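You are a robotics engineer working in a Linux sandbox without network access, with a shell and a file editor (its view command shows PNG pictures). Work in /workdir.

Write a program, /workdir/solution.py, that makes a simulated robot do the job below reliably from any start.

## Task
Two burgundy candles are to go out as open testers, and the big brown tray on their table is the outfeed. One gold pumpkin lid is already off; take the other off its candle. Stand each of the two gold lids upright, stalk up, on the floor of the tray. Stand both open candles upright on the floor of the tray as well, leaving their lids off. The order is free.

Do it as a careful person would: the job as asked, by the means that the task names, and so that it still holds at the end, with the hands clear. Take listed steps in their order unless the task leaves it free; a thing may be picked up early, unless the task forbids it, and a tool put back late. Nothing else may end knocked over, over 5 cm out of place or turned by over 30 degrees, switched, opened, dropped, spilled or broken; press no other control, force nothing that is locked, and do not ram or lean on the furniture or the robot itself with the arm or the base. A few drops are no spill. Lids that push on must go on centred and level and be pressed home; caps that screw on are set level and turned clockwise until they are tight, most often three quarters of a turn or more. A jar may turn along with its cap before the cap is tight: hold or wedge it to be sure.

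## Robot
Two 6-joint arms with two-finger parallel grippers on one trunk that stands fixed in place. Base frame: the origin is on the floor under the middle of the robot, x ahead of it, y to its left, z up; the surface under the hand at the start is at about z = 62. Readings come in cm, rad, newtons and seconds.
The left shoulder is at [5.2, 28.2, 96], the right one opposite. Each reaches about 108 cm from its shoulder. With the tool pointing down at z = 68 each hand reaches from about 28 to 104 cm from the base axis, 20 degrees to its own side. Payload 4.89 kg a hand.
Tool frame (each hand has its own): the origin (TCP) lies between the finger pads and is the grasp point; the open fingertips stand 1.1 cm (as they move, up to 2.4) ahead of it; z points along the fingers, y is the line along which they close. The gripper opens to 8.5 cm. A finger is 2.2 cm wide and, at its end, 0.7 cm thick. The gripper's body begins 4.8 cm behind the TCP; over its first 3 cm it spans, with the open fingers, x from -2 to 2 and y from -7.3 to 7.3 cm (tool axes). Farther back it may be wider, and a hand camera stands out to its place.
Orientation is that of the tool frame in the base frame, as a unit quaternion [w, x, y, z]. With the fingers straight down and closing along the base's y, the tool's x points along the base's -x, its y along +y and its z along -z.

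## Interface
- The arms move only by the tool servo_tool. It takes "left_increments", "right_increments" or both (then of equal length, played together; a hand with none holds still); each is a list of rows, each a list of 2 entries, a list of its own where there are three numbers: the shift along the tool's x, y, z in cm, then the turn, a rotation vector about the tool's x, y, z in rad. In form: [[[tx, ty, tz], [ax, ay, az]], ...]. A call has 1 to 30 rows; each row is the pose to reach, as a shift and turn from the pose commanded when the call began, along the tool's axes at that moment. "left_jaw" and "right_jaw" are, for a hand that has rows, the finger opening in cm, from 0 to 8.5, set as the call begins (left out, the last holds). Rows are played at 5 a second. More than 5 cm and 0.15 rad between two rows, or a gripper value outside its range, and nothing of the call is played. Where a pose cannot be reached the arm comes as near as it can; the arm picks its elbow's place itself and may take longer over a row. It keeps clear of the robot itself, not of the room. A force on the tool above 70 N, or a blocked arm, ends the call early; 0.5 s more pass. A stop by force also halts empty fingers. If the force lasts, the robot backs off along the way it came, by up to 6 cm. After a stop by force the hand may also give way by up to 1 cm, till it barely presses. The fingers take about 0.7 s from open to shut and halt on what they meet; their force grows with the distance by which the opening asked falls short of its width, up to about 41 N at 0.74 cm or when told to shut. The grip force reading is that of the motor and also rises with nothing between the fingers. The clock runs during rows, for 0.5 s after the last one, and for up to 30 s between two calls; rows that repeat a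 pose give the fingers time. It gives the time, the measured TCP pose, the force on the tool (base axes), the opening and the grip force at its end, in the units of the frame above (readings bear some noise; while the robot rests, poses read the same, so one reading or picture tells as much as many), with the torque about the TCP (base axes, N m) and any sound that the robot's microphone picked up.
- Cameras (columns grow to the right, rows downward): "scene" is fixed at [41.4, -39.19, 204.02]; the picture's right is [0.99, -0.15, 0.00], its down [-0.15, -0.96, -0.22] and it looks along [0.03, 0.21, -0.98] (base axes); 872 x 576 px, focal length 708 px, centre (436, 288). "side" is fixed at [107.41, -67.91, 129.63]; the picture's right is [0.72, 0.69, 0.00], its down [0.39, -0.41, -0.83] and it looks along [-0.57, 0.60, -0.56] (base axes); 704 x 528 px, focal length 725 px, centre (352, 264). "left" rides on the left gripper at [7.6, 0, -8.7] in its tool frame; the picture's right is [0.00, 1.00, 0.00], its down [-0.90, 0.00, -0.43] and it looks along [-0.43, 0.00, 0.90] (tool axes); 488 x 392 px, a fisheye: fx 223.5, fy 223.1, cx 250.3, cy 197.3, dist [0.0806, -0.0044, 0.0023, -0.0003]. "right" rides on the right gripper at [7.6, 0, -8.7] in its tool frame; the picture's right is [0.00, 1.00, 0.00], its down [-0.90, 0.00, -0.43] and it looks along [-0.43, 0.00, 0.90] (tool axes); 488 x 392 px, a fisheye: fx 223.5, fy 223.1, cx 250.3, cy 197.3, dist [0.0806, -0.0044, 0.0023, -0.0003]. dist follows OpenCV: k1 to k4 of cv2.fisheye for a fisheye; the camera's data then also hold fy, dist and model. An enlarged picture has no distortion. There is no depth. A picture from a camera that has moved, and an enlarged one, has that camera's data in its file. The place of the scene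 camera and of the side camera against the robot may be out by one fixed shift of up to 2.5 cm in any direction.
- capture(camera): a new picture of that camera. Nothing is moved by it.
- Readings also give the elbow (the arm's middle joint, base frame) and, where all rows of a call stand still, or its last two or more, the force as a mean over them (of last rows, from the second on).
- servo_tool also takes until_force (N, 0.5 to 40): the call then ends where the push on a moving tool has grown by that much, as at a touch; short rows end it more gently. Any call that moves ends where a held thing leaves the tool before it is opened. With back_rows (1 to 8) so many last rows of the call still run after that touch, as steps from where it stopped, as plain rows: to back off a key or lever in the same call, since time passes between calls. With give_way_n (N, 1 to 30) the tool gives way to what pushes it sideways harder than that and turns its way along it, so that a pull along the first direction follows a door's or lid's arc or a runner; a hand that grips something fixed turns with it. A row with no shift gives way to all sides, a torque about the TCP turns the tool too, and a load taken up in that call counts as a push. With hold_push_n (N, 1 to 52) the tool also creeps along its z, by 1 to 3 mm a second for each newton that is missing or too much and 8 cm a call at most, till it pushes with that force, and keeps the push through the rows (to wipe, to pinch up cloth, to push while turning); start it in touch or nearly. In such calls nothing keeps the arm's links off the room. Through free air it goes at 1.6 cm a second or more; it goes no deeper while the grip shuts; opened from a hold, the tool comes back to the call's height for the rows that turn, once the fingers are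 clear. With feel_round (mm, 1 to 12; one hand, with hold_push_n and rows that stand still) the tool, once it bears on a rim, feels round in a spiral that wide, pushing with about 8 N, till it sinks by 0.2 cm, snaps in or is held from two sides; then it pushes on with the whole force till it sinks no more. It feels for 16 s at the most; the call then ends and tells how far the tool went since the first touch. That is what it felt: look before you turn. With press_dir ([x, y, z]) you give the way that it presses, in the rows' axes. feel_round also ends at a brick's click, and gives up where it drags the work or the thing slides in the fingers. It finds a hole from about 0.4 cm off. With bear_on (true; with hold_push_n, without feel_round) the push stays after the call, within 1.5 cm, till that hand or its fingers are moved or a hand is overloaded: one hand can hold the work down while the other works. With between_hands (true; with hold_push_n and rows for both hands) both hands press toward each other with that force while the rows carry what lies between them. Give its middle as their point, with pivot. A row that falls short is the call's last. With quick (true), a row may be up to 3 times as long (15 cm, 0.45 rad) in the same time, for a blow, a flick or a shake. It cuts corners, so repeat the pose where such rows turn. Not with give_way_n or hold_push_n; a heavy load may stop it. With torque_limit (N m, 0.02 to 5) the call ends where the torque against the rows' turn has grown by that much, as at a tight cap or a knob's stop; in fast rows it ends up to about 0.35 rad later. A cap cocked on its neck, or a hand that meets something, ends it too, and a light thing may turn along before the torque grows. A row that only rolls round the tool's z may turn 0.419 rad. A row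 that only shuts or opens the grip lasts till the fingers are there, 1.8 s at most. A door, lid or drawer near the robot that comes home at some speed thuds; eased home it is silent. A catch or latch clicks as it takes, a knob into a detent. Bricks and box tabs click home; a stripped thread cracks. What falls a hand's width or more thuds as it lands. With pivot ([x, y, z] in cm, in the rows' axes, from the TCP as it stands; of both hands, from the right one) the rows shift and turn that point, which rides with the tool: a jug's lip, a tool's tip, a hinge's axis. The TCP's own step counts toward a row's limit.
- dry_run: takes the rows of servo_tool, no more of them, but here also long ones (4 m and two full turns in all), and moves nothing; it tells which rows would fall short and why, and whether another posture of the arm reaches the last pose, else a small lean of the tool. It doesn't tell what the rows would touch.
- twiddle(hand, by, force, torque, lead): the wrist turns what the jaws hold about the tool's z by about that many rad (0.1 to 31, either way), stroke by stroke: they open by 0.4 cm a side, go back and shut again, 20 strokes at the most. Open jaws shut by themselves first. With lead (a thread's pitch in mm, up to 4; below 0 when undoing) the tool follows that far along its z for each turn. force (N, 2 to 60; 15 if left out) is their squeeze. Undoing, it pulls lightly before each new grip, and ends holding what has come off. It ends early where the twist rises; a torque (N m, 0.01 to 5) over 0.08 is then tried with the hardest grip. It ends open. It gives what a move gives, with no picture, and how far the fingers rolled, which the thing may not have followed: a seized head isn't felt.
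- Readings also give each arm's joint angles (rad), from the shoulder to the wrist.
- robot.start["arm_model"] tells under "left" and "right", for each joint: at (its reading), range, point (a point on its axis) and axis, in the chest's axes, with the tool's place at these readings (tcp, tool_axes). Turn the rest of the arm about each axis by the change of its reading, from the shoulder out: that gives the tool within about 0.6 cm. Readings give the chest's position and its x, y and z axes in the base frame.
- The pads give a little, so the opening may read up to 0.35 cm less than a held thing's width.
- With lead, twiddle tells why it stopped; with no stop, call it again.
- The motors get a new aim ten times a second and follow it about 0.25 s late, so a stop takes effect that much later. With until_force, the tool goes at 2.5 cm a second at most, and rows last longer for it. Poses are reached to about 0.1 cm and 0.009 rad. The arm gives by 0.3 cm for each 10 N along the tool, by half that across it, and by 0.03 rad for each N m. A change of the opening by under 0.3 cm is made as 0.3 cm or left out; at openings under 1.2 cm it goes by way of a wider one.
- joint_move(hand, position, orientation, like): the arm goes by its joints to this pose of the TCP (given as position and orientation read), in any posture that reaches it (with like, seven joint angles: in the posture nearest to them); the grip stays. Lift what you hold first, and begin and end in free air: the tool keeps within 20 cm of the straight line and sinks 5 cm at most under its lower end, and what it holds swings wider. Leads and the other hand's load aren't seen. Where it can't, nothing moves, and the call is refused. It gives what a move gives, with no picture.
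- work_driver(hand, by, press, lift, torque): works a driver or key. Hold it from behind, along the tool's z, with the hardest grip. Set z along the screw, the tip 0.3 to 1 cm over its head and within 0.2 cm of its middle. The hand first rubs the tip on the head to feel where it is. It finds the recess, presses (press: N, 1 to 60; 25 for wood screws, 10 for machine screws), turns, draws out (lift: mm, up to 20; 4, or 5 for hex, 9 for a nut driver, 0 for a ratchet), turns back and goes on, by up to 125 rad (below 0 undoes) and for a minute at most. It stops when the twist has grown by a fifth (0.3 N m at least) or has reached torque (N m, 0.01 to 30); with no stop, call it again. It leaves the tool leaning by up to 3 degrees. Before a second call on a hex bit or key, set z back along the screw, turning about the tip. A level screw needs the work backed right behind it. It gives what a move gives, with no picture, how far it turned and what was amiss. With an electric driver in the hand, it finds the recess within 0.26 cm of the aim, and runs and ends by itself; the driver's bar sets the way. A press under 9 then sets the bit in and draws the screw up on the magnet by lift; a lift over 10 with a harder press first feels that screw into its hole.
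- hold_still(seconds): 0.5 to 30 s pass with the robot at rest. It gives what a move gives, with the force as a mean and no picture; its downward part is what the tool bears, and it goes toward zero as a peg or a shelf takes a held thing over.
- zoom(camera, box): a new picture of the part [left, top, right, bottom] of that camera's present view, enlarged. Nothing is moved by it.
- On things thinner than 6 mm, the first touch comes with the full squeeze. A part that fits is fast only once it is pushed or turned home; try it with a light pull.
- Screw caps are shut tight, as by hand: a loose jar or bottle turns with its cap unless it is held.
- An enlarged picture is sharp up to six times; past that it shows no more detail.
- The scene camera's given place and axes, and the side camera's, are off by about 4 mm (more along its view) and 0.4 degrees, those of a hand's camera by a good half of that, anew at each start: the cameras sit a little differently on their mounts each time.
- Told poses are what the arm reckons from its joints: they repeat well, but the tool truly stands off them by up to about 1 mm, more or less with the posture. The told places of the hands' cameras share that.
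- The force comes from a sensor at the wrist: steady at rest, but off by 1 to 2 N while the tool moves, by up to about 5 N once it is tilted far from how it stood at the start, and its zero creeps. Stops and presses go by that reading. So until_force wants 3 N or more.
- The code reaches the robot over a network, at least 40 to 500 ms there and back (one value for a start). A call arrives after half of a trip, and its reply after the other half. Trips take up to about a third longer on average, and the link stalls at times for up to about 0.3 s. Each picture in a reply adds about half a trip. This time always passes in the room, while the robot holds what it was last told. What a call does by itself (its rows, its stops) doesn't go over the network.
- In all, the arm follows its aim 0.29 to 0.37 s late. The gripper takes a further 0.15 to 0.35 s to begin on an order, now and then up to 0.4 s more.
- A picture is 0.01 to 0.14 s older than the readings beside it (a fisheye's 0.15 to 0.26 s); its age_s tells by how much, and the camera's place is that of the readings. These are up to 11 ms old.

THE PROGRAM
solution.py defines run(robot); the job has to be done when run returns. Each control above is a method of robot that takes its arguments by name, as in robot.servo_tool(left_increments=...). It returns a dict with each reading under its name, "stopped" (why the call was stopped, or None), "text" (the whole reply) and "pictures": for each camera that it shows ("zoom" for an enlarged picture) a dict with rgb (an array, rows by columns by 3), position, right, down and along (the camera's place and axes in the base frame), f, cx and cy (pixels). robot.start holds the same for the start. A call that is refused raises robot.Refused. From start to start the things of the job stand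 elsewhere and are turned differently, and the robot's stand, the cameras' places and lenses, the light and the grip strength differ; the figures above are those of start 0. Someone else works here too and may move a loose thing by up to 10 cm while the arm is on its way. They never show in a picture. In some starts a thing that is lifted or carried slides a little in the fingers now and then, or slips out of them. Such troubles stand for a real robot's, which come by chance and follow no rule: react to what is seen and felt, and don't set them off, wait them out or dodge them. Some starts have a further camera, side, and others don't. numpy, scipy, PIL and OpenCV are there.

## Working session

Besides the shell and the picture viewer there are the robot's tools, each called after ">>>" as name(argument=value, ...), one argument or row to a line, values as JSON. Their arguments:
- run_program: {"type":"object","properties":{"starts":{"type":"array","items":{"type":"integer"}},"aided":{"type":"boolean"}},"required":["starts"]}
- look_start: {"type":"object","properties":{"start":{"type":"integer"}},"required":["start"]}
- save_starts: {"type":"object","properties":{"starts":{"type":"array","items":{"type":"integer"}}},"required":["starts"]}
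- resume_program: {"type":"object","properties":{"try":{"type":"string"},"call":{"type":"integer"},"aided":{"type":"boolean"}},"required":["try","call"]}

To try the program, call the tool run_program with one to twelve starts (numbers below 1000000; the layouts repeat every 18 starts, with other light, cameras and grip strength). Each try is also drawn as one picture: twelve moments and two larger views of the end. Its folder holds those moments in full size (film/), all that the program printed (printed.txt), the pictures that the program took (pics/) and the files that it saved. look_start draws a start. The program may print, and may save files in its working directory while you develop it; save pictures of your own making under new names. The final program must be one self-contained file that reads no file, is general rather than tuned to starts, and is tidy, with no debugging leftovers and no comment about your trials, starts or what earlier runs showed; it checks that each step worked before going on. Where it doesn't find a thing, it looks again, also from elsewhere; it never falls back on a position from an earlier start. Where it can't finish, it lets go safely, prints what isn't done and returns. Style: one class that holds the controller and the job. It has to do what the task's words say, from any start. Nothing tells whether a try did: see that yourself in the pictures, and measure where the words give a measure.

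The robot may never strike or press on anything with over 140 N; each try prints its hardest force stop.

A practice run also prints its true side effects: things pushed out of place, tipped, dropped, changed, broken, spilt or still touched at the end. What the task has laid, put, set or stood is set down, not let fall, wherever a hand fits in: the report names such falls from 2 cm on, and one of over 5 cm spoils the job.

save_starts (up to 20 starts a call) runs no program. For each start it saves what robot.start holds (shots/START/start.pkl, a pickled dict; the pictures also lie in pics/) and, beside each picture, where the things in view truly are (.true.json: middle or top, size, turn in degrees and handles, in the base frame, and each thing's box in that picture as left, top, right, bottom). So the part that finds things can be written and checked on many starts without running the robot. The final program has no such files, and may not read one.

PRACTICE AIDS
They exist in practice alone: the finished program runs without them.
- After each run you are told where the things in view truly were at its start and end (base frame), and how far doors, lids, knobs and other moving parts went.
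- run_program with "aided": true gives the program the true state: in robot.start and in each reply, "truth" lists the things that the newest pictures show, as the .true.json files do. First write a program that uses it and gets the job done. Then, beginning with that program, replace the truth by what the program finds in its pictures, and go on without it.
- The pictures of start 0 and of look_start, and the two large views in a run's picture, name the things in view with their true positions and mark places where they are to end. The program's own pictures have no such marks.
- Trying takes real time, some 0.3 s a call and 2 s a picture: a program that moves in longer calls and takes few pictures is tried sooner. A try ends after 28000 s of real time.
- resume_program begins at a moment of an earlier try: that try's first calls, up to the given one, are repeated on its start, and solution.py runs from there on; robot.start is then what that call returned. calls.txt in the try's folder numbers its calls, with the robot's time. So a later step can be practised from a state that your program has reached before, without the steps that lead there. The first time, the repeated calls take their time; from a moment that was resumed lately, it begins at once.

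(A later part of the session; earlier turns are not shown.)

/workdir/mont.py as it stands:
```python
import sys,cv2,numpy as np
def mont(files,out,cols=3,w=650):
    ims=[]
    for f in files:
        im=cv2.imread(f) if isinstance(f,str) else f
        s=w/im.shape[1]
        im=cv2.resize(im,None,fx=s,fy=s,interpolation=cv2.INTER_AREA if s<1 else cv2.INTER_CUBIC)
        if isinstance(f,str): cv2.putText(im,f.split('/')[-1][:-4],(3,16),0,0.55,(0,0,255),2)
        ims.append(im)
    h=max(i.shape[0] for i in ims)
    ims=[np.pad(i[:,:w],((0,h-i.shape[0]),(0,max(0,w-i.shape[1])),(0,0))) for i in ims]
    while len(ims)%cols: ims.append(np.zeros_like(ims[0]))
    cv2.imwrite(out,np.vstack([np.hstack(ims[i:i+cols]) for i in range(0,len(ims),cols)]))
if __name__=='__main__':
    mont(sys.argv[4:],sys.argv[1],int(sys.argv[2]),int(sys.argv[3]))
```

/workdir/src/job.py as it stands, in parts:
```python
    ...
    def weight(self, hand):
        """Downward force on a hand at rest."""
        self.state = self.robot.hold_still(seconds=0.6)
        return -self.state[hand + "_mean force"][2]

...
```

>>> run_program(
  starts=[432,433,434,435,436,437,438,439,440],
)

```text
start 432: the program ran to its end; ended at 162 s after 94 calls; force stops 0; side effects: none; picture: runs/024_start432/film.png
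truly, at the start (base frame, cm): gold pumpkin lid middle [51.8, 30.0, 65.5], turned 180.0 degrees; upper left wreath tray top [62.7, -33.1, 62.4], turned -170.0 degrees; burgundy candle middle [66.2, 3.0, 65.9], turned -130.0 degrees; gold pumpkin lid middle [66.2, 3.0, 73.4], turned -130.0 degrees; burgundy candle middle [42.6, 12.8, 65.9], turned 76.0 degrees; kraft wreath tray middle [62.6, -33.1, 67.2], turned -170.0 degrees
truly, at the end (base frame, cm): gold pumpkin lid middle [55.7, -42.7, 65.9], turned -180.0 degrees; upper left wreath tray top [62.7, -33.1, 62.4], turned -170.0 degrees; burgundy candle middle [71.4, -39.8, 66.3], turned -122.0 degrees; gold pumpkin lid middle [68.7, -24.0, 65.9], turned -130.0 degrees; burgundy candle middle [53.1, -27.0, 66.3], turned 36.0 degrees
Done: both lids and both open candles stand in the tray.

start 433: the program ran to its end; ended at 219 s after 102 calls; force stops 0; side effects: none; picture: runs/024_start433/film.png
truly, at the start (base frame, cm): gold pumpkin lid middle [50.0, 19.2, 65.5], turned -180.0 degrees; upper left wreath tray top [71.8, -38.8, 62.4], turned 168.0 degrees; burgundy candle middle [89.0, -1.0, 65.9], turned 151.0 degrees; gold pumpkin lid middle [89.0, -1.0, 73.4], turned 151.0 degrees; burgundy candle middle [37.4, -4.1, 65.9], turned 25.0 degrees; kraft wreath tray middle [71.7, -38.8, 67.2], turned 169.0 degrees
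truly, at the end (base frame, cm): gold pumpkin lid middle [77.9, -48.3, 65.9], turned -180.0 degrees; upper left wreath tray top [71.8, -38.8, 62.4], turned 168.0 degrees; burgundy candle middle [65.5, -29.5, 66.3], turned -169.0 degrees; gold pumpkin lid middle [81.0, -32.6, 65.9], turned 132.0 degrees; burgundy candle middle [62.4, -45.0, 66.3], turned 35.0 degrees
Setback: the candle is not where it was seen.
Done: both lids and both open candles stand in the tray.

start 434: the program ran to its end; ended at 229 s after 99 calls; force stops 0; side effects: none; picture: runs/024_start434/film.png
truly, at the start (base frame, cm): gold pumpkin lid middle [55.0, 21.0, 65.5], turned 180.0 degrees; upper left wreath tray top [44.4, -37.6, 62.4], turned 173.0 degrees; burgundy candle middle [91.8, 13.7, 65.9], turned 85.0 degrees; gold pumpkin lid middle [91.8, 13.7, 73.4], turned 85.0 degrees; burgundy candle middle [56.8, -4.7, 65.9], turned 65.0 degrees; kraft wreath tray middle [44.3, -37.6, 67.2], turned 173.0 degrees
truly, at the end (base frame, cm): gold pumpkin lid middle [51.0, -46.3, 65.9], turned 180.0 degrees; upper left wreath tray top [44.4, -37.6, 62.4], turned 173.0 degrees; burgundy candle middle [34.9, -44.3, 66.3], turned 42.0 degrees; gold pumpkin lid middle [37.2, -28.5, 65.9], turned 79.0 degrees; burgundy candle middle [52.9, -30.3, 66.3], turned 56.0 degrees
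Done: both lids and both open candles stand in the tray.

start 435: the program ran to its end; ended at 195 s after 95 calls; force stops 0; side effects: none; picture: runs/024_start435/film.png
truly, at the start (base frame, cm): gold pumpkin lid middle [55.0, 44.8, 65.5], turned 180.0 degrees; upper left wreath tray top [48.8, -24.0, 62.4], turned 103.0 degrees; burgundy candle middle [65.4, 20.6, 65.9], turned -118.0 degrees; gold pumpkin lid middle [65.4, 20.6, 73.4], turned -118.0 degrees; burgundy candle middle [44.1, 31.4, 65.9], turned 175.0 degrees; kraft wreath tray middle [48.8, -23.9, 67.2], turned 104.0 degrees
truly, at the end (base frame, cm): gold pumpkin lid middle [42.7, -33.8, 65.9], turned -180.0 degrees; upper left wreath tray top [48.8, -24.0, 62.4], turned 103.0 degrees; burgundy candle middle [58.9, -29.5, 66.3], turned -108.0 degrees; gold pumpkin lid middle [38.8, -18.2, 65.9], turned -123.0 degrees; burgundy candle middle [54.1, -14.2, 66.3], turned -180.0 degrees
Done: both lids and both open candles stand in the tray.

start 436: the program ran to its end; ended at 255 s after 130 calls; force stops 0; side effects: none; picture: runs/024_start436/film.png
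truly, at the start (base frame, cm): gold pumpkin lid middle [55.0, 31.0, 65.5], turned 180.0 degrees; upper left wreath tray top [68.2, -49.0, 62.4], turned 160.0 degrees; burgundy candle middle [93.2, 18.7, 65.9], turned 35.0 degrees; gold pumpkin lid middle [93.2, 18.7, 73.4], turned 35.0 degrees; burgundy candle middle [69.2, 0.0, 65.9], turned 5.0 degrees; kraft wreath tray middle [68.1, -48.9, 67.2], turned 161.0 degrees
truly, at the end (base frame, cm): gold pumpkin lid middle [72.7, -59.6, 65.9], turned 170.0 degrees; upper left wreath tray top [68.2, -49.0, 62.4], turned 160.0 degrees; burgundy candle middle [78.4, -44.7, 66.3], turned -56.0 degrees; gold pumpkin lid middle [61.1, -36.5, 65.9], turned 5.0 degrees; burgundy candle middle [57.5, -54.5, 66.3], turned 0.0 degrees
Done: both lids and both open candles stand in the tray.

start 437: the program ran to its end; ended at 252 s after 132 calls; force stops 0; side effects: none; picture: runs/024_start437/film.png
truly, at the start (base frame, cm): gold pumpkin lid middle [50.0, 39.8, 65.5], turned 180.0 degrees; upper left wreath tray top [52.4, -20.0, 62.4], turned 43.0 degrees; burgundy candle middle [74.9, 43.5, 65.9], turned 175.0 degrees; gold pumpkin lid middle [74.9, 43.5, 73.4], turned 175.0 degrees; burgundy candle middle [31.7, 26.5, 65.9], turned 144.0 degrees; kraft wreath tray middle [52.5, -19.9, 67.2], turned 44.0 degrees
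truly, at the end (base frame, cm): gold pumpkin lid middle [52.3, -31.3, 65.9], turned 160.0 degrees; upper left wreath tray top [52.4, -20.0, 62.4], turned 43.0 degrees; burgundy candle middle [52.3, -8.8, 66.3], turned -180.0 degrees; gold pumpkin lid middle [63.7, -20.4, 65.9], turned 175.0 degrees; burgundy candle middle [41.2, -19.8, 66.3], turned 134.0 degrees
Setback: a move was stopped (stopped in row 5 (left hand): the held thing left the tool; the commanded pose is now the measured one).
Setback: a move was stopped (stopped in row 8 (right hand): the held thing left the tool; the commanded pose is now the measured one).
Done: both lids and both open candles stand in the tray.

start 438: the program ran to its end; ended at 183 s after 100 calls; force stops 0; side effects: none; picture: runs/024_start438/film.png
truly, at the start (base frame, cm): gold pumpkin lid middle [63.3, -7.4, 65.5], turned 135.0 degrees; upper left wreath tray top [40.4, -73.0, 62.4], turned -134.0 degrees; burgundy candle middle [52.9, -38.7, 65.9], turned -83.0 degrees; gold pumpkin lid middle [52.9, -38.7, 73.4], turned -83.0 degrees; burgundy candle middle [40.6, -0.7, 65.9], turned 125.0 degrees; kraft wreath tray middle [40.3, -73.1, 67.2], turned -134.0 degrees
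truly, at the end (base frame, cm): gold pumpkin lid middle [40.1, -84.6, 65.9], turned 135.0 degrees; upper left wreath tray top [40.4, -73.0, 62.4], turned -134.0 degrees; burgundy candle middle [39.2, -62.1, 66.3], turned -79.0 degrees; gold pumpkin lid middle [51.2, -73.0, 65.9], turned -82.0 degrees; burgundy candle middle [28.4, -73.5, 66.3], turned 62.0 degrees
Done: both lids and both open candles stand in the tray.

start 439: the program ran to its end; ended at 191 s after 96 calls; force stops 0; side effects: none; picture: runs/024_start439/film.png
truly, at the start (base frame, cm): gold pumpkin lid middle [60.0, 40.2, 65.5], turned -180.0 degrees; upper left wreath tray top [76.1, -11.0, 62.4], turned 102.0 degrees; burgundy candle middle [95.7, 22.2, 65.9], turned 171.0 degrees; gold pumpkin lid middle [95.7, 22.2, 73.4], turned 171.0 degrees; burgundy candle middle [38.7, 18.7, 65.9], turned -144.0 degrees; kraft wreath tray middle [76.1, -10.9, 67.2], turned 102.0 degrees
truly, at the end (base frame, cm): gold pumpkin lid middle [66.5, -5.0, 65.9], turned -180.0 degrees; upper left wreath tray top [76.1, -11.0, 62.4], turned 102.0 degrees; burgundy candle middle [82.2, -1.4, 66.3], turned -158.0 degrees; gold pumpkin lid middle [70.0, -20.5, 65.9], turned 140.0 degrees; burgundy candle middle [86.0, -17.1, 66.3], turned -144.0 degrees
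Done: both lids and both open candles stand in the tray.

start 440: the program ran to its end; ended at 191 s after 104 calls; force stops 0; side effects: none; picture: runs/024_start440/film.png
truly, at the start (base frame, cm): gold pumpkin lid middle [40.6, 30.0, 65.5], turned 180.0 degrees; upper left wreath tray top [57.5, -28.0, 62.4], turned -52.0 degrees; burgundy candle middle [57.0, 24.4, 65.9], turned 154.0 degrees; gold pumpkin lid middle [57.0, 24.4, 73.4], turned 154.0 degrees; burgundy candle middle [56.6, 10.5, 65.9], turned -179.0 degrees; kraft wreath tray middle [57.6, -28.1, 67.2], turned -51.0 degrees
truly, at the end (base frame, cm): gold pumpkin lid middle [56.0, -39.6, 65.9], turned -180.0 degrees; upper left wreath tray top [57.5, -28.0, 62.4], turned -52.0 degrees; burgundy candle middle [59.3, -17.3, 66.3], turned 143.0 degrees; gold pumpkin lid middle [46.1, -27.0, 65.9], turned 154.0 degrees; burgundy candle middle [68.4, -29.6, 66.3], turned 144.0 degrees
Setback: the candle is not where it was seen.
Done: both lids and both open candles stand in the tray.
```

```bash
cd /workdir && python3 mont.py my/m433.png 4 320 runs/024_start433/film/*.png runs/024_start440/film/*.png; for s in 433 440; do cat runs/024_start$s/calls.txt | sed 's/servo_tool/S/g; s/capture/C/g; s/hold_still/H/g' | awk '{printf "%s%s ", $4, ($4=="C"?int($2):"")}'; echo; done
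```

```text
S C4 C5 S C13 S C15 S H S S S H S S C34 C34 S S S H S S C49 S C56 S C59 S H S S S H S S S C83 C84 S S S H S S C98 S C105 S C107 S S C116 C117 S C124 S C126 S H S S S H S S C147 C148 S S S H S H S S C167 S C172 S C174 H S S S H S S C193 C193 S S S H S H S S C212 S C217 C218 
S C4 C4 S C12 S C13 S H S S S H S S C31 C31 S S S H S S C43 S C48 S C50 S H S S S H S S S C71 C71 S S S H S S C83 S C88 S C90 S S C97 C97 S C104 S C106 S H S S S H S S C123 C124 S S S H S H S S C140 S S C149 S C150 S H S S S H S S C168 C168 S S S H S H S S C184 S C190 C191 
```

View /workdir/my/m433.png

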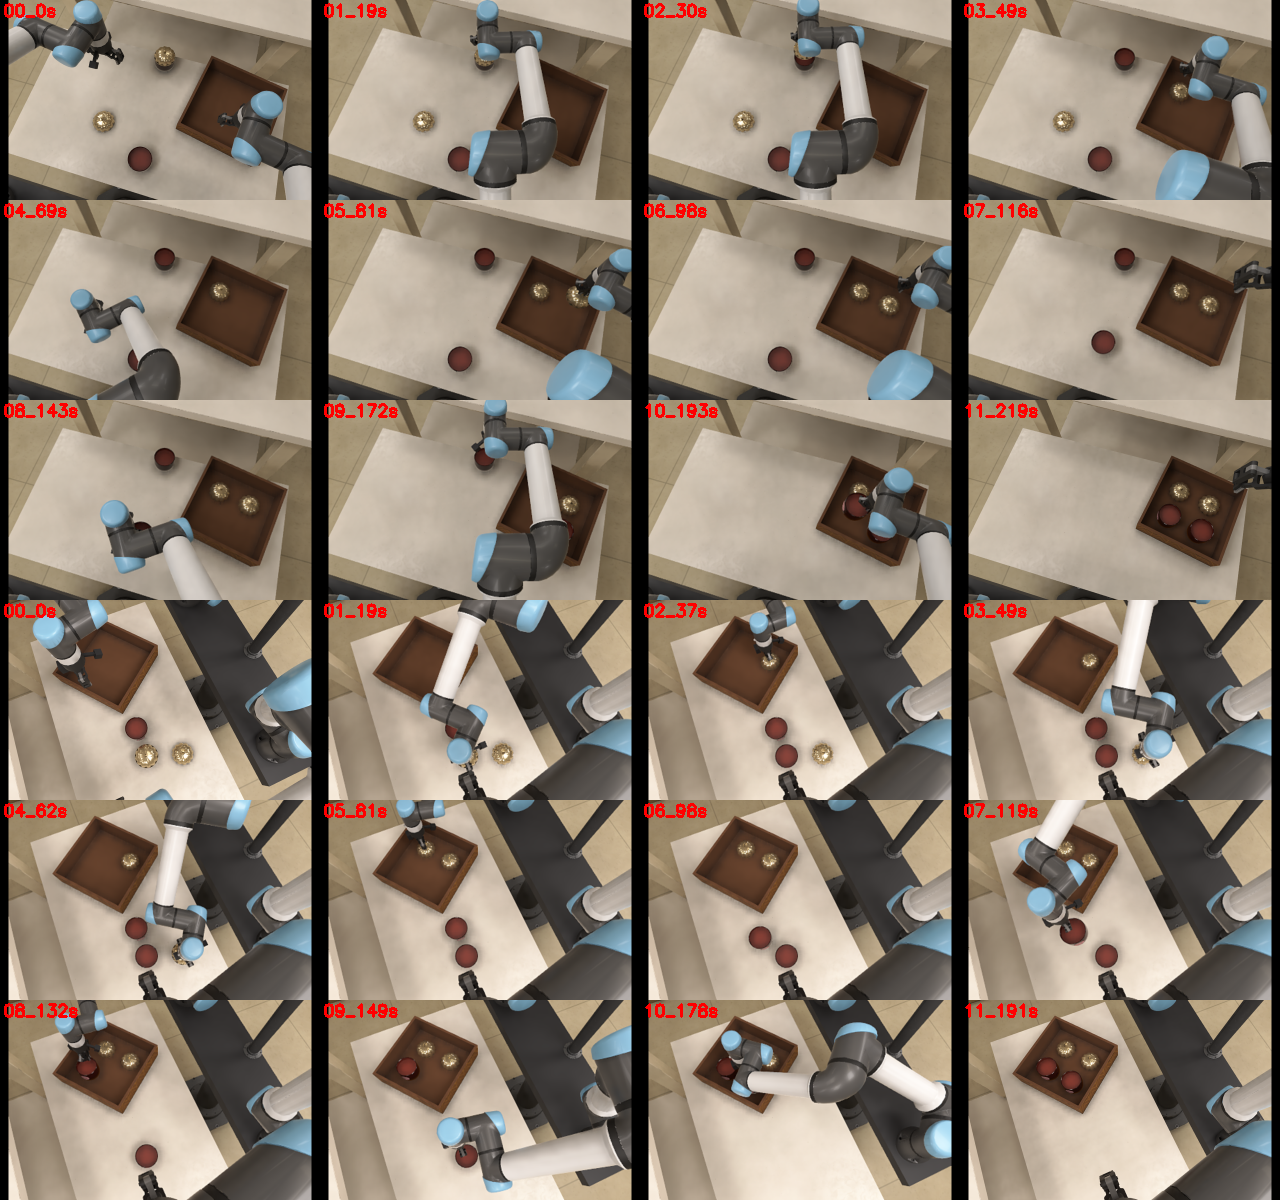

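>>> run_program(
  starts=[441,442,443,444,445,446,447,448,449],
)

```text
start 441: the program ran to its end; ended at 175 s after 98 calls; force stops 0; side effects: none; picture: runs/025_start441/film.png
truly, at the start (base frame, cm): gold pumpkin lid middle [55.0, 30.7, 65.5], turned 180.0 degrees; upper left wreath tray top [68.0, -38.3, 62.4], turned 158.0 degrees; burgundy candle middle [71.6, 22.3, 65.9], turned -104.0 degrees; gold pumpkin lid middle [71.6, 22.3, 73.4], turned -104.0 degrees; burgundy candle middle [59.7, 0.9, 65.9], turned -29.0 degrees; kraft wreath tray middle [67.9, -38.2, 67.2], turned 159.0 degrees
truly, at the end (base frame, cm): gold pumpkin lid middle [72.0, -48.6, 65.9], turned 180.0 degrees; upper left wreath tray top [68.0, -38.3, 62.4], turned 158.0 degrees; burgundy candle middle [77.6, -33.6, 66.3], turned -102.0 degrees; gold pumpkin lid middle [62.9, -27.8, 65.9], turned -104.0 degrees; burgundy candle middle [56.8, -42.7, 66.3], turned -35.0 degrees
Done: both lids and both open candles stand in the tray.

start 442: the program ran to its end; ended at 200 s after 101 calls; force stops 0; side effects: none; picture: runs/025_start442/film.png
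truly, at the start (base frame, cm): gold pumpkin lid middle [46.4, 25.0, 65.5], turned 180.0 degrees; upper left wreath tray top [51.3, -41.3, 62.4], turned -14.0 degrees; burgundy candle middle [74.3, 28.0, 65.9], turned 8.0 degrees; gold pumpkin lid middle [74.3, 28.0, 73.4], turned 8.0 degrees; burgundy candle middle [63.8, 1.5, 65.9], turned -178.0 degrees; kraft wreath tray middle [51.4, -41.3, 67.2], turned -13.0 degrees
truly, at the end (base frame, cm): gold pumpkin lid middle [57.1, -51.4, 65.9], turned -180.0 degrees; upper left wreath tray top [51.3, -41.3, 62.4], turned -14.0 degrees; burgundy candle middle [60.4, -35.8, 66.3], turned 45.0 degrees; gold pumpkin lid middle [45.2, -32.2, 65.9], turned 9.0 degrees; burgundy candle middle [41.5, -47.7, 66.3], turned 160.0 degrees
Done: both lids and both open candles stand in the tray.

start 443: the program ran to its end; ended at 184 s after 96 calls; force stops 0; side effects: none; picture: runs/025_start443/film.png
truly, at the start (base frame, cm): gold pumpkin lid middle [55.0, 7.7, 65.5], turned -180.0 degrees; upper left wreath tray top [84.1, -47.9, 62.4], turned 177.0 degrees; burgundy candle middle [95.1, -8.4, 65.9], turned 7.0 degrees; gold pumpkin lid middle [95.1, -8.4, 73.4], turned 7.0 degrees; burgundy candle middle [42.7, -9.0, 65.9], turned 59.0 degrees; kraft wreath tray middle [84.0, -47.9, 67.2], turned 178.0 degrees
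truly, at the end (base frame, cm): gold pumpkin lid middle [75.5, -56.1, 65.9], turned 180.0 degrees; upper left wreath tray top [84.1, -47.9, 62.4], turned 177.0 degrees; burgundy candle middle [91.8, -57.2, 66.3], turned 22.0 degrees; gold pumpkin lid middle [92.0, -40.8, 65.9], turned -4.0 degrees; burgundy candle middle [76.7, -40.1, 66.3], turned 46.0 degrees
Done: both lids and both open candles stand in the tray.

start 444: the program ran to its end; ended at 209 s after 97 calls; force stops 0; side effects: none; picture: runs/025_start444/film.png
truly, at the start (base frame, cm): gold pumpkin lid middle [68.4, 30.0, 65.5], turned 180.0 degrees; upper left wreath tray top [79.2, -27.1, 62.4], turned 131.0 degrees; burgundy candle middle [87.0, 8.5, 65.9], turned 82.0 degrees; gold pumpkin lid middle [87.0, 8.5, 73.4], turned 82.0 degrees; burgundy candle middle [45.4, 20.4, 65.9], turned -6.0 degrees; kraft wreath tray middle [79.1, -27.0, 67.2], turned 132.0 degrees
truly, at the end (base frame, cm): gold pumpkin lid middle [65.7, -25.1, 65.9], turned 180.0 degrees; upper left wreath tray top [79.2, -27.1, 62.4], turned 131.0 degrees; burgundy candle middle [78.3, -16.7, 66.3], turned 81.0 degrees; gold pumpkin lid middle [89.8, -28.3, 65.9], turned 61.0 degrees; burgundy candle middle [78.0, -38.8, 66.3], turned -8.0 degrees
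Done: both lids and both open candles stand in the tray.

start 445: the program ran to its end; ended at 167 s after 94 calls; force stops 0; side effects: none; picture: runs/025_start445/film.png
truly, at the start (base frame, cm): gold pumpkin lid middle [55.0, 15.5, 65.5], turned -180.0 degrees; upper left wreath tray top [69.1, -42.5, 62.4], turned 179.0 degrees; burgundy candle middle [74.2, 6.5, 65.9], turned -61.0 degrees; gold pumpkin lid middle [74.2, 6.5, 73.4], turned -61.0 degrees; burgundy candle middle [45.8, -14.2, 65.9], turned -156.0 degrees; kraft wreath tray middle [69.0, -42.5, 67.2], turned -180.0 degrees
truly, at the end (base frame, cm): gold pumpkin lid middle [76.4, -50.9, 65.9], turned 180.0 degrees; upper left wreath tray top [69.1, -42.5, 62.4], turned 179.0 degrees; burgundy candle middle [60.0, -35.0, 66.3], turned -82.0 degrees; gold pumpkin lid middle [76.4, -35.0, 65.9], turned -61.0 degrees; burgundy candle middle [60.7, -51.1, 66.3], turned -155.0 degrees
Done: both lids and both open candles stand in the tray.

start 446: the program ran to its end; ended at 187 s after 95 calls; force stops 0; side effects: none; picture: runs/025_start446/film.png
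truly, at the start (base frame, cm): gold pumpkin lid middle [60.0, 21.1, 65.5], turned 180.0 degrees; upper left wreath tray top [78.1, -35.2, 62.4], turned 153.0 degrees; burgundy candle middle [85.3, 3.3, 65.9], turned -11.0 degrees; gold pumpkin lid middle [85.3, 3.3, 73.4], turned -11.0 degrees; burgundy candle middle [41.4, 5.1, 65.9], turned 62.0 degrees; kraft wreath tray middle [78.0, -35.1, 67.2], turned 154.0 degrees
truly, at the end (base frame, cm): gold pumpkin lid middle [81.1, -46.0, 65.9], turned 180.0 degrees; upper left wreath tray top [78.1, -35.2, 62.4], turned 153.0 degrees; burgundy candle middle [73.4, -24.7, 66.3], turned 36.0 degrees; gold pumpkin lid middle [88.1, -31.7, 65.9], turned -31.0 degrees; burgundy candle middle [66.9, -38.8, 66.3], turned 62.0 degrees
Done: both lids and both open candles stand in the tray.

start 447: the program ran to its end; ended at 276 s after 129 calls; force stops 0; side effects: none; picture: runs/025_start447/film.png
truly, at the start (base frame, cm): gold pumpkin lid middle [55.0, 40.1, 65.5], turned 180.0 degrees; upper left wreath tray top [68.3, -42.1, 62.4], turned -86.0 degrees; burgundy candle middle [70.5, 40.7, 65.9], turned 178.0 degrees; gold pumpkin lid middle [70.5, 40.7, 73.4], turned 178.0 degrees; burgundy candle middle [37.6, 14.5, 65.9], turned 24.0 degrees; kraft wreath tray middle [68.3, -42.2, 67.2], turned -86.0 degrees
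truly, at the end (base frame, cm): gold pumpkin lid middle [76.4, -49.4, 65.9], turned 130.0 degrees; upper left wreath tray top [68.3, -42.1, 62.4], turned -86.0 degrees; burgundy candle middle [75.1, -33.4, 66.3], turned 162.0 degrees; gold pumpkin lid middle [58.8, -34.4, 65.9], turned 128.0 degrees; burgundy candle middle [60.8, -50.7, 66.3], turned 23.0 degrees
Done: both lids and both open candles stand in the tray.

start 448: the program ran to its end; ended at 197 s after 99 calls; force stops 0; side effects: none; picture: runs/025_start448/film.png
truly, at the start (base frame, cm): gold pumpkin lid middle [43.9, 35.0, 65.5], turned 180.0 degrees; upper left wreath tray top [69.0, -26.6, 62.4], turned 154.0 degrees; burgundy candle middle [67.5, 22.8, 65.9], turned -138.0 degrees; gold pumpkin lid middle [67.5, 22.8, 73.4], turned -138.0 degrees; burgundy candle middle [35.9, 19.1, 65.9], turned 39.0 degrees; kraft wreath tray middle [68.9, -26.5, 67.2], turned 155.0 degrees
truly, at the end (base frame, cm): gold pumpkin lid middle [72.1, -38.0, 65.9], turned 180.0 degrees; upper left wreath tray top [69.0, -26.6, 62.4], turned 154.0 degrees; burgundy candle middle [79.1, -23.7, 66.3], turned -159.0 degrees; gold pumpkin lid middle [64.3, -16.7, 65.9], turned -138.0 degrees; burgundy candle middle [57.5, -30.9, 66.3], turned 36.0 degrees
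Done: both lids and both open candles stand in the tray.

start 449: the program ran to its end; ended at 259 s after 124 calls; force stops 0; side effects: none; picture: runs/025_start449/film.png
truly, at the start (base frame, cm): gold pumpkin lid middle [60.0, 36.8, 65.5], turned -180.0 degrees; upper left wreath tray top [79.3, -37.1, 62.4], turned -109.0 degrees; burgundy candle middle [94.7, 23.3, 65.9], turned -169.0 degrees; gold pumpkin lid middle [94.7, 23.3, 73.4], turned -169.0 degrees; burgundy candle middle [52.6, 0.4, 65.9], turned 146.0 degrees; kraft wreath tray middle [79.3, -37.2, 67.2], turned -109.0 degrees
truly, at the end (base frame, cm): gold pumpkin lid middle [83.9, -47.3, 65.9], turned 130.0 degrees; upper left wreath tray top [79.3, -37.1, 62.4], turned -109.0 degrees; burgundy candle middle [89.1, -32.1, 66.3], turned 102.0 degrees; gold pumpkin lid middle [72.5, -24.3, 65.9], turned 151.0 degrees; burgundy candle middle [68.8, -42.0, 66.3], turned 144.0 degrees
Done: both lids and both open candles stand in the tray.
```

```bash
cd /workdir && python3 - <<'E'
import glob,cv2,numpy as np
from mont import mont
ims=[]
for d in sorted(glob.glob('runs/02[45]_start*')):
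    im=cv2.imread(sorted(glob.glob(d+'/film/*.png'))[-1]); cv2.putText(im,d[-3:],(8,45),0,1.6,(0,0,255),3); ims.append(im)
mont(ims,'my/ends.png',5,300)
E
cat runs/024_start437/calls.txt | sed 's/servo_tool/S/g; s/capture/C/g; s/hold_still/H/g' | awk '{printf "%s%s ", $4, int($2)}'; echo
cmp solution.py runs/025_start449/solution.py && echo same-as-tried; grep -n -i -E "open\(|pickle|truth|debug|start [0-9]|trial|todo" solution.py; grep -c "^class " solution.py; grep -n "#" solution.py | sed -n 1,60p | cut -c1-130
```

```text
S5 C5 C5 S10 C10 S12 C12 S13 H15 S18 S20 S21 H22 S24 S30 C30 C30 S33 S34 S37 H38 S40 S42 C42 S48 C49 S51 C51 S52 H53 S57 S59 S60 H62 S63 S64 S69 C69 C69 S74 C74 S76 C76 S78 H79 S82 S84 S86 H87 S89 S96 C96 C96 S98 S100 S103 H104 S106 S109 C109 S116 S117 S124 C124 S125 C126 H127 S130 S132 S134 H135 S137 S144 C144 C144 S148 C148 C148 S153 S158 C158 S160 C160 S161 H162 S166 S168 S169 H171 S173 S177 C177 C177 S179 S182 S185 H186 S187 H189 S191 S193 C193 S199 C199 S201 C201 S202 H204 S207 S209 S211 H212 S214 S220 C220 C220 S222 S225 S228 H229 S230 H231 S234 S236 C236 S242 C242 C243 S247 C247 C247 S252 
same-as-tried
1
20:# The table and the tray.
28:# The things, all round and of about one width. A fallen lid rests on its dome and stalk.
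35:# How each kind of thing is seen and handled.
36:#   outline_z     height of the round outline that is seen from above
37:#   pinch         where the fingers take hold: outward and upward from the middle of the foot
38:#                 or, on a fallen lid, across and along the fingers from that of the underside
39:#   jaw, hover    opening and height of the approach
40:#   held          range of the openings that a good grip gives
41:#   headroom      room left under the thing while it is carried
42:#   sag           most that it can hang lower in the fingers than it was taken
43:#   pitches, rolls, landing_roll   leans of the hand in degrees, the best first
44:#   ..._cost      what the planner charges for each rad of lean and each cm of carrying
62:# The arms: base axis (x, |y|), shoulder height, links, and the limits of easy reach.
72:# The hand in its tool frame, with spheres (x, y, z, radius) round it; FINGER_SPREAD is how
73:# far each sphere moves along y for each cm that the fingers open.
84:# Places from which the hands survey the table; an idle hand waits at the first.
90:# Where and how the hands work: the area searched, and the place that both reach best.
96:# Least scores of an outline, and by how much a fallen lid must fit better than an upright one.
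101:# Limits of patience.
119:    # ------------------------------------------------------------------ motion
210:    # ------------------------------------------------------------------ vision
390:        # A wall whose outside faces the camera ends at its foot, any other at its top.
430:    # ---------------------------------------------------------------- planning
502:        # Furniture may stand close behind the farthest thing on the table.
623:    # ------------------------------------------------------ keeping track of things
687:    # ---------------------------------------------------------------- handling
767:        # A thing that has swung in the fingers touches early, and rights itself under a light push.
839:    # --------------------------------------------------------------------- job
```

View /workdir/my/ends.png

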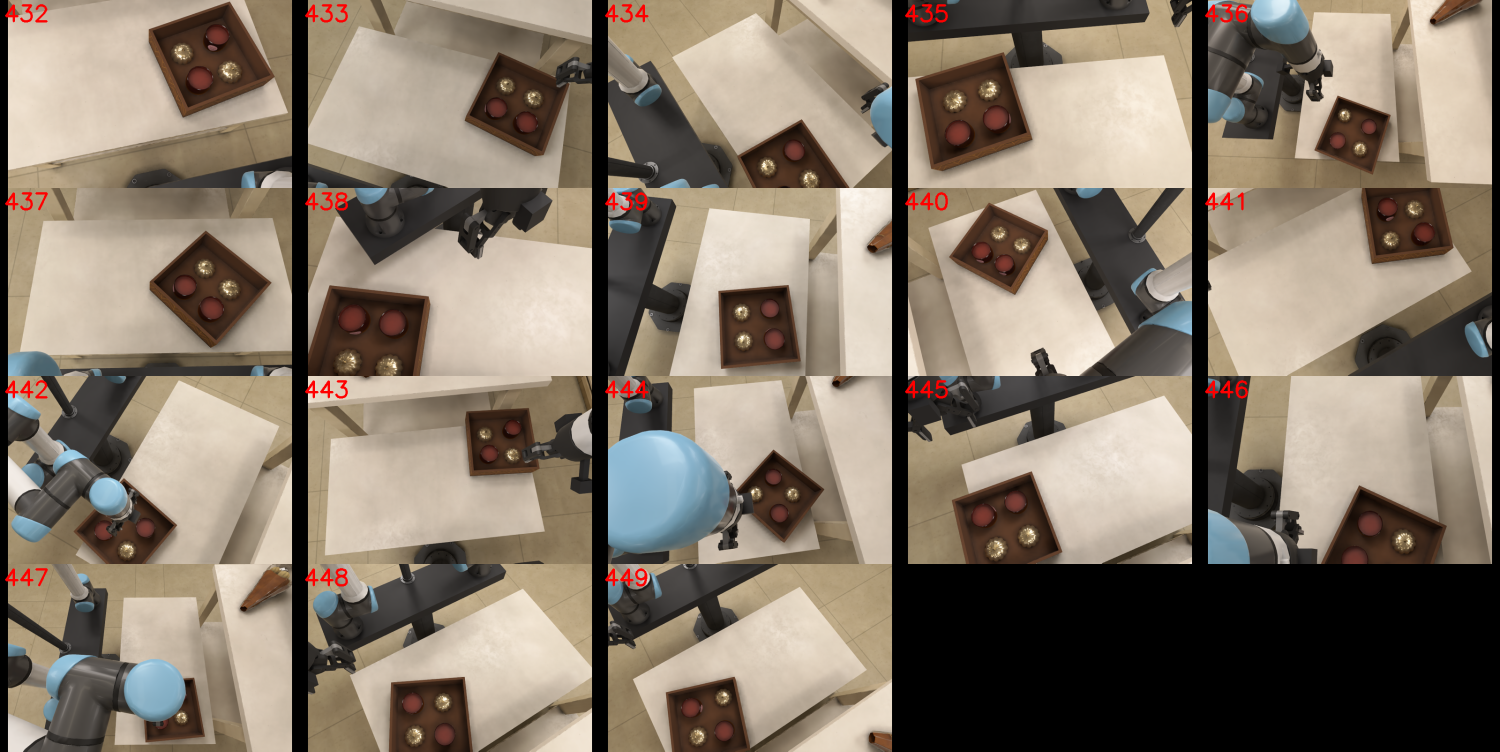

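View /workdir/runs/024_start437/film.png

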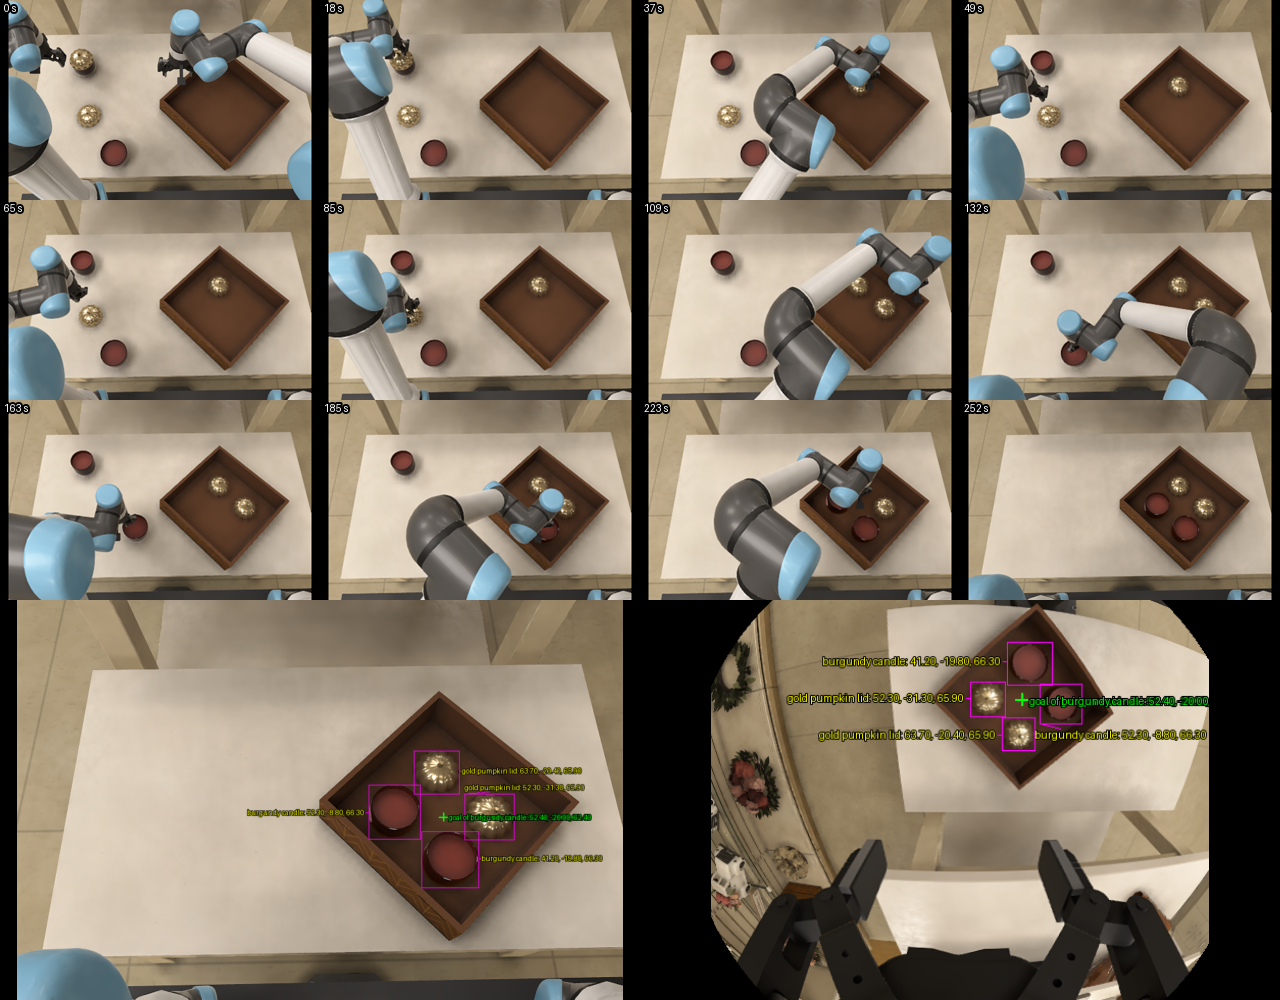

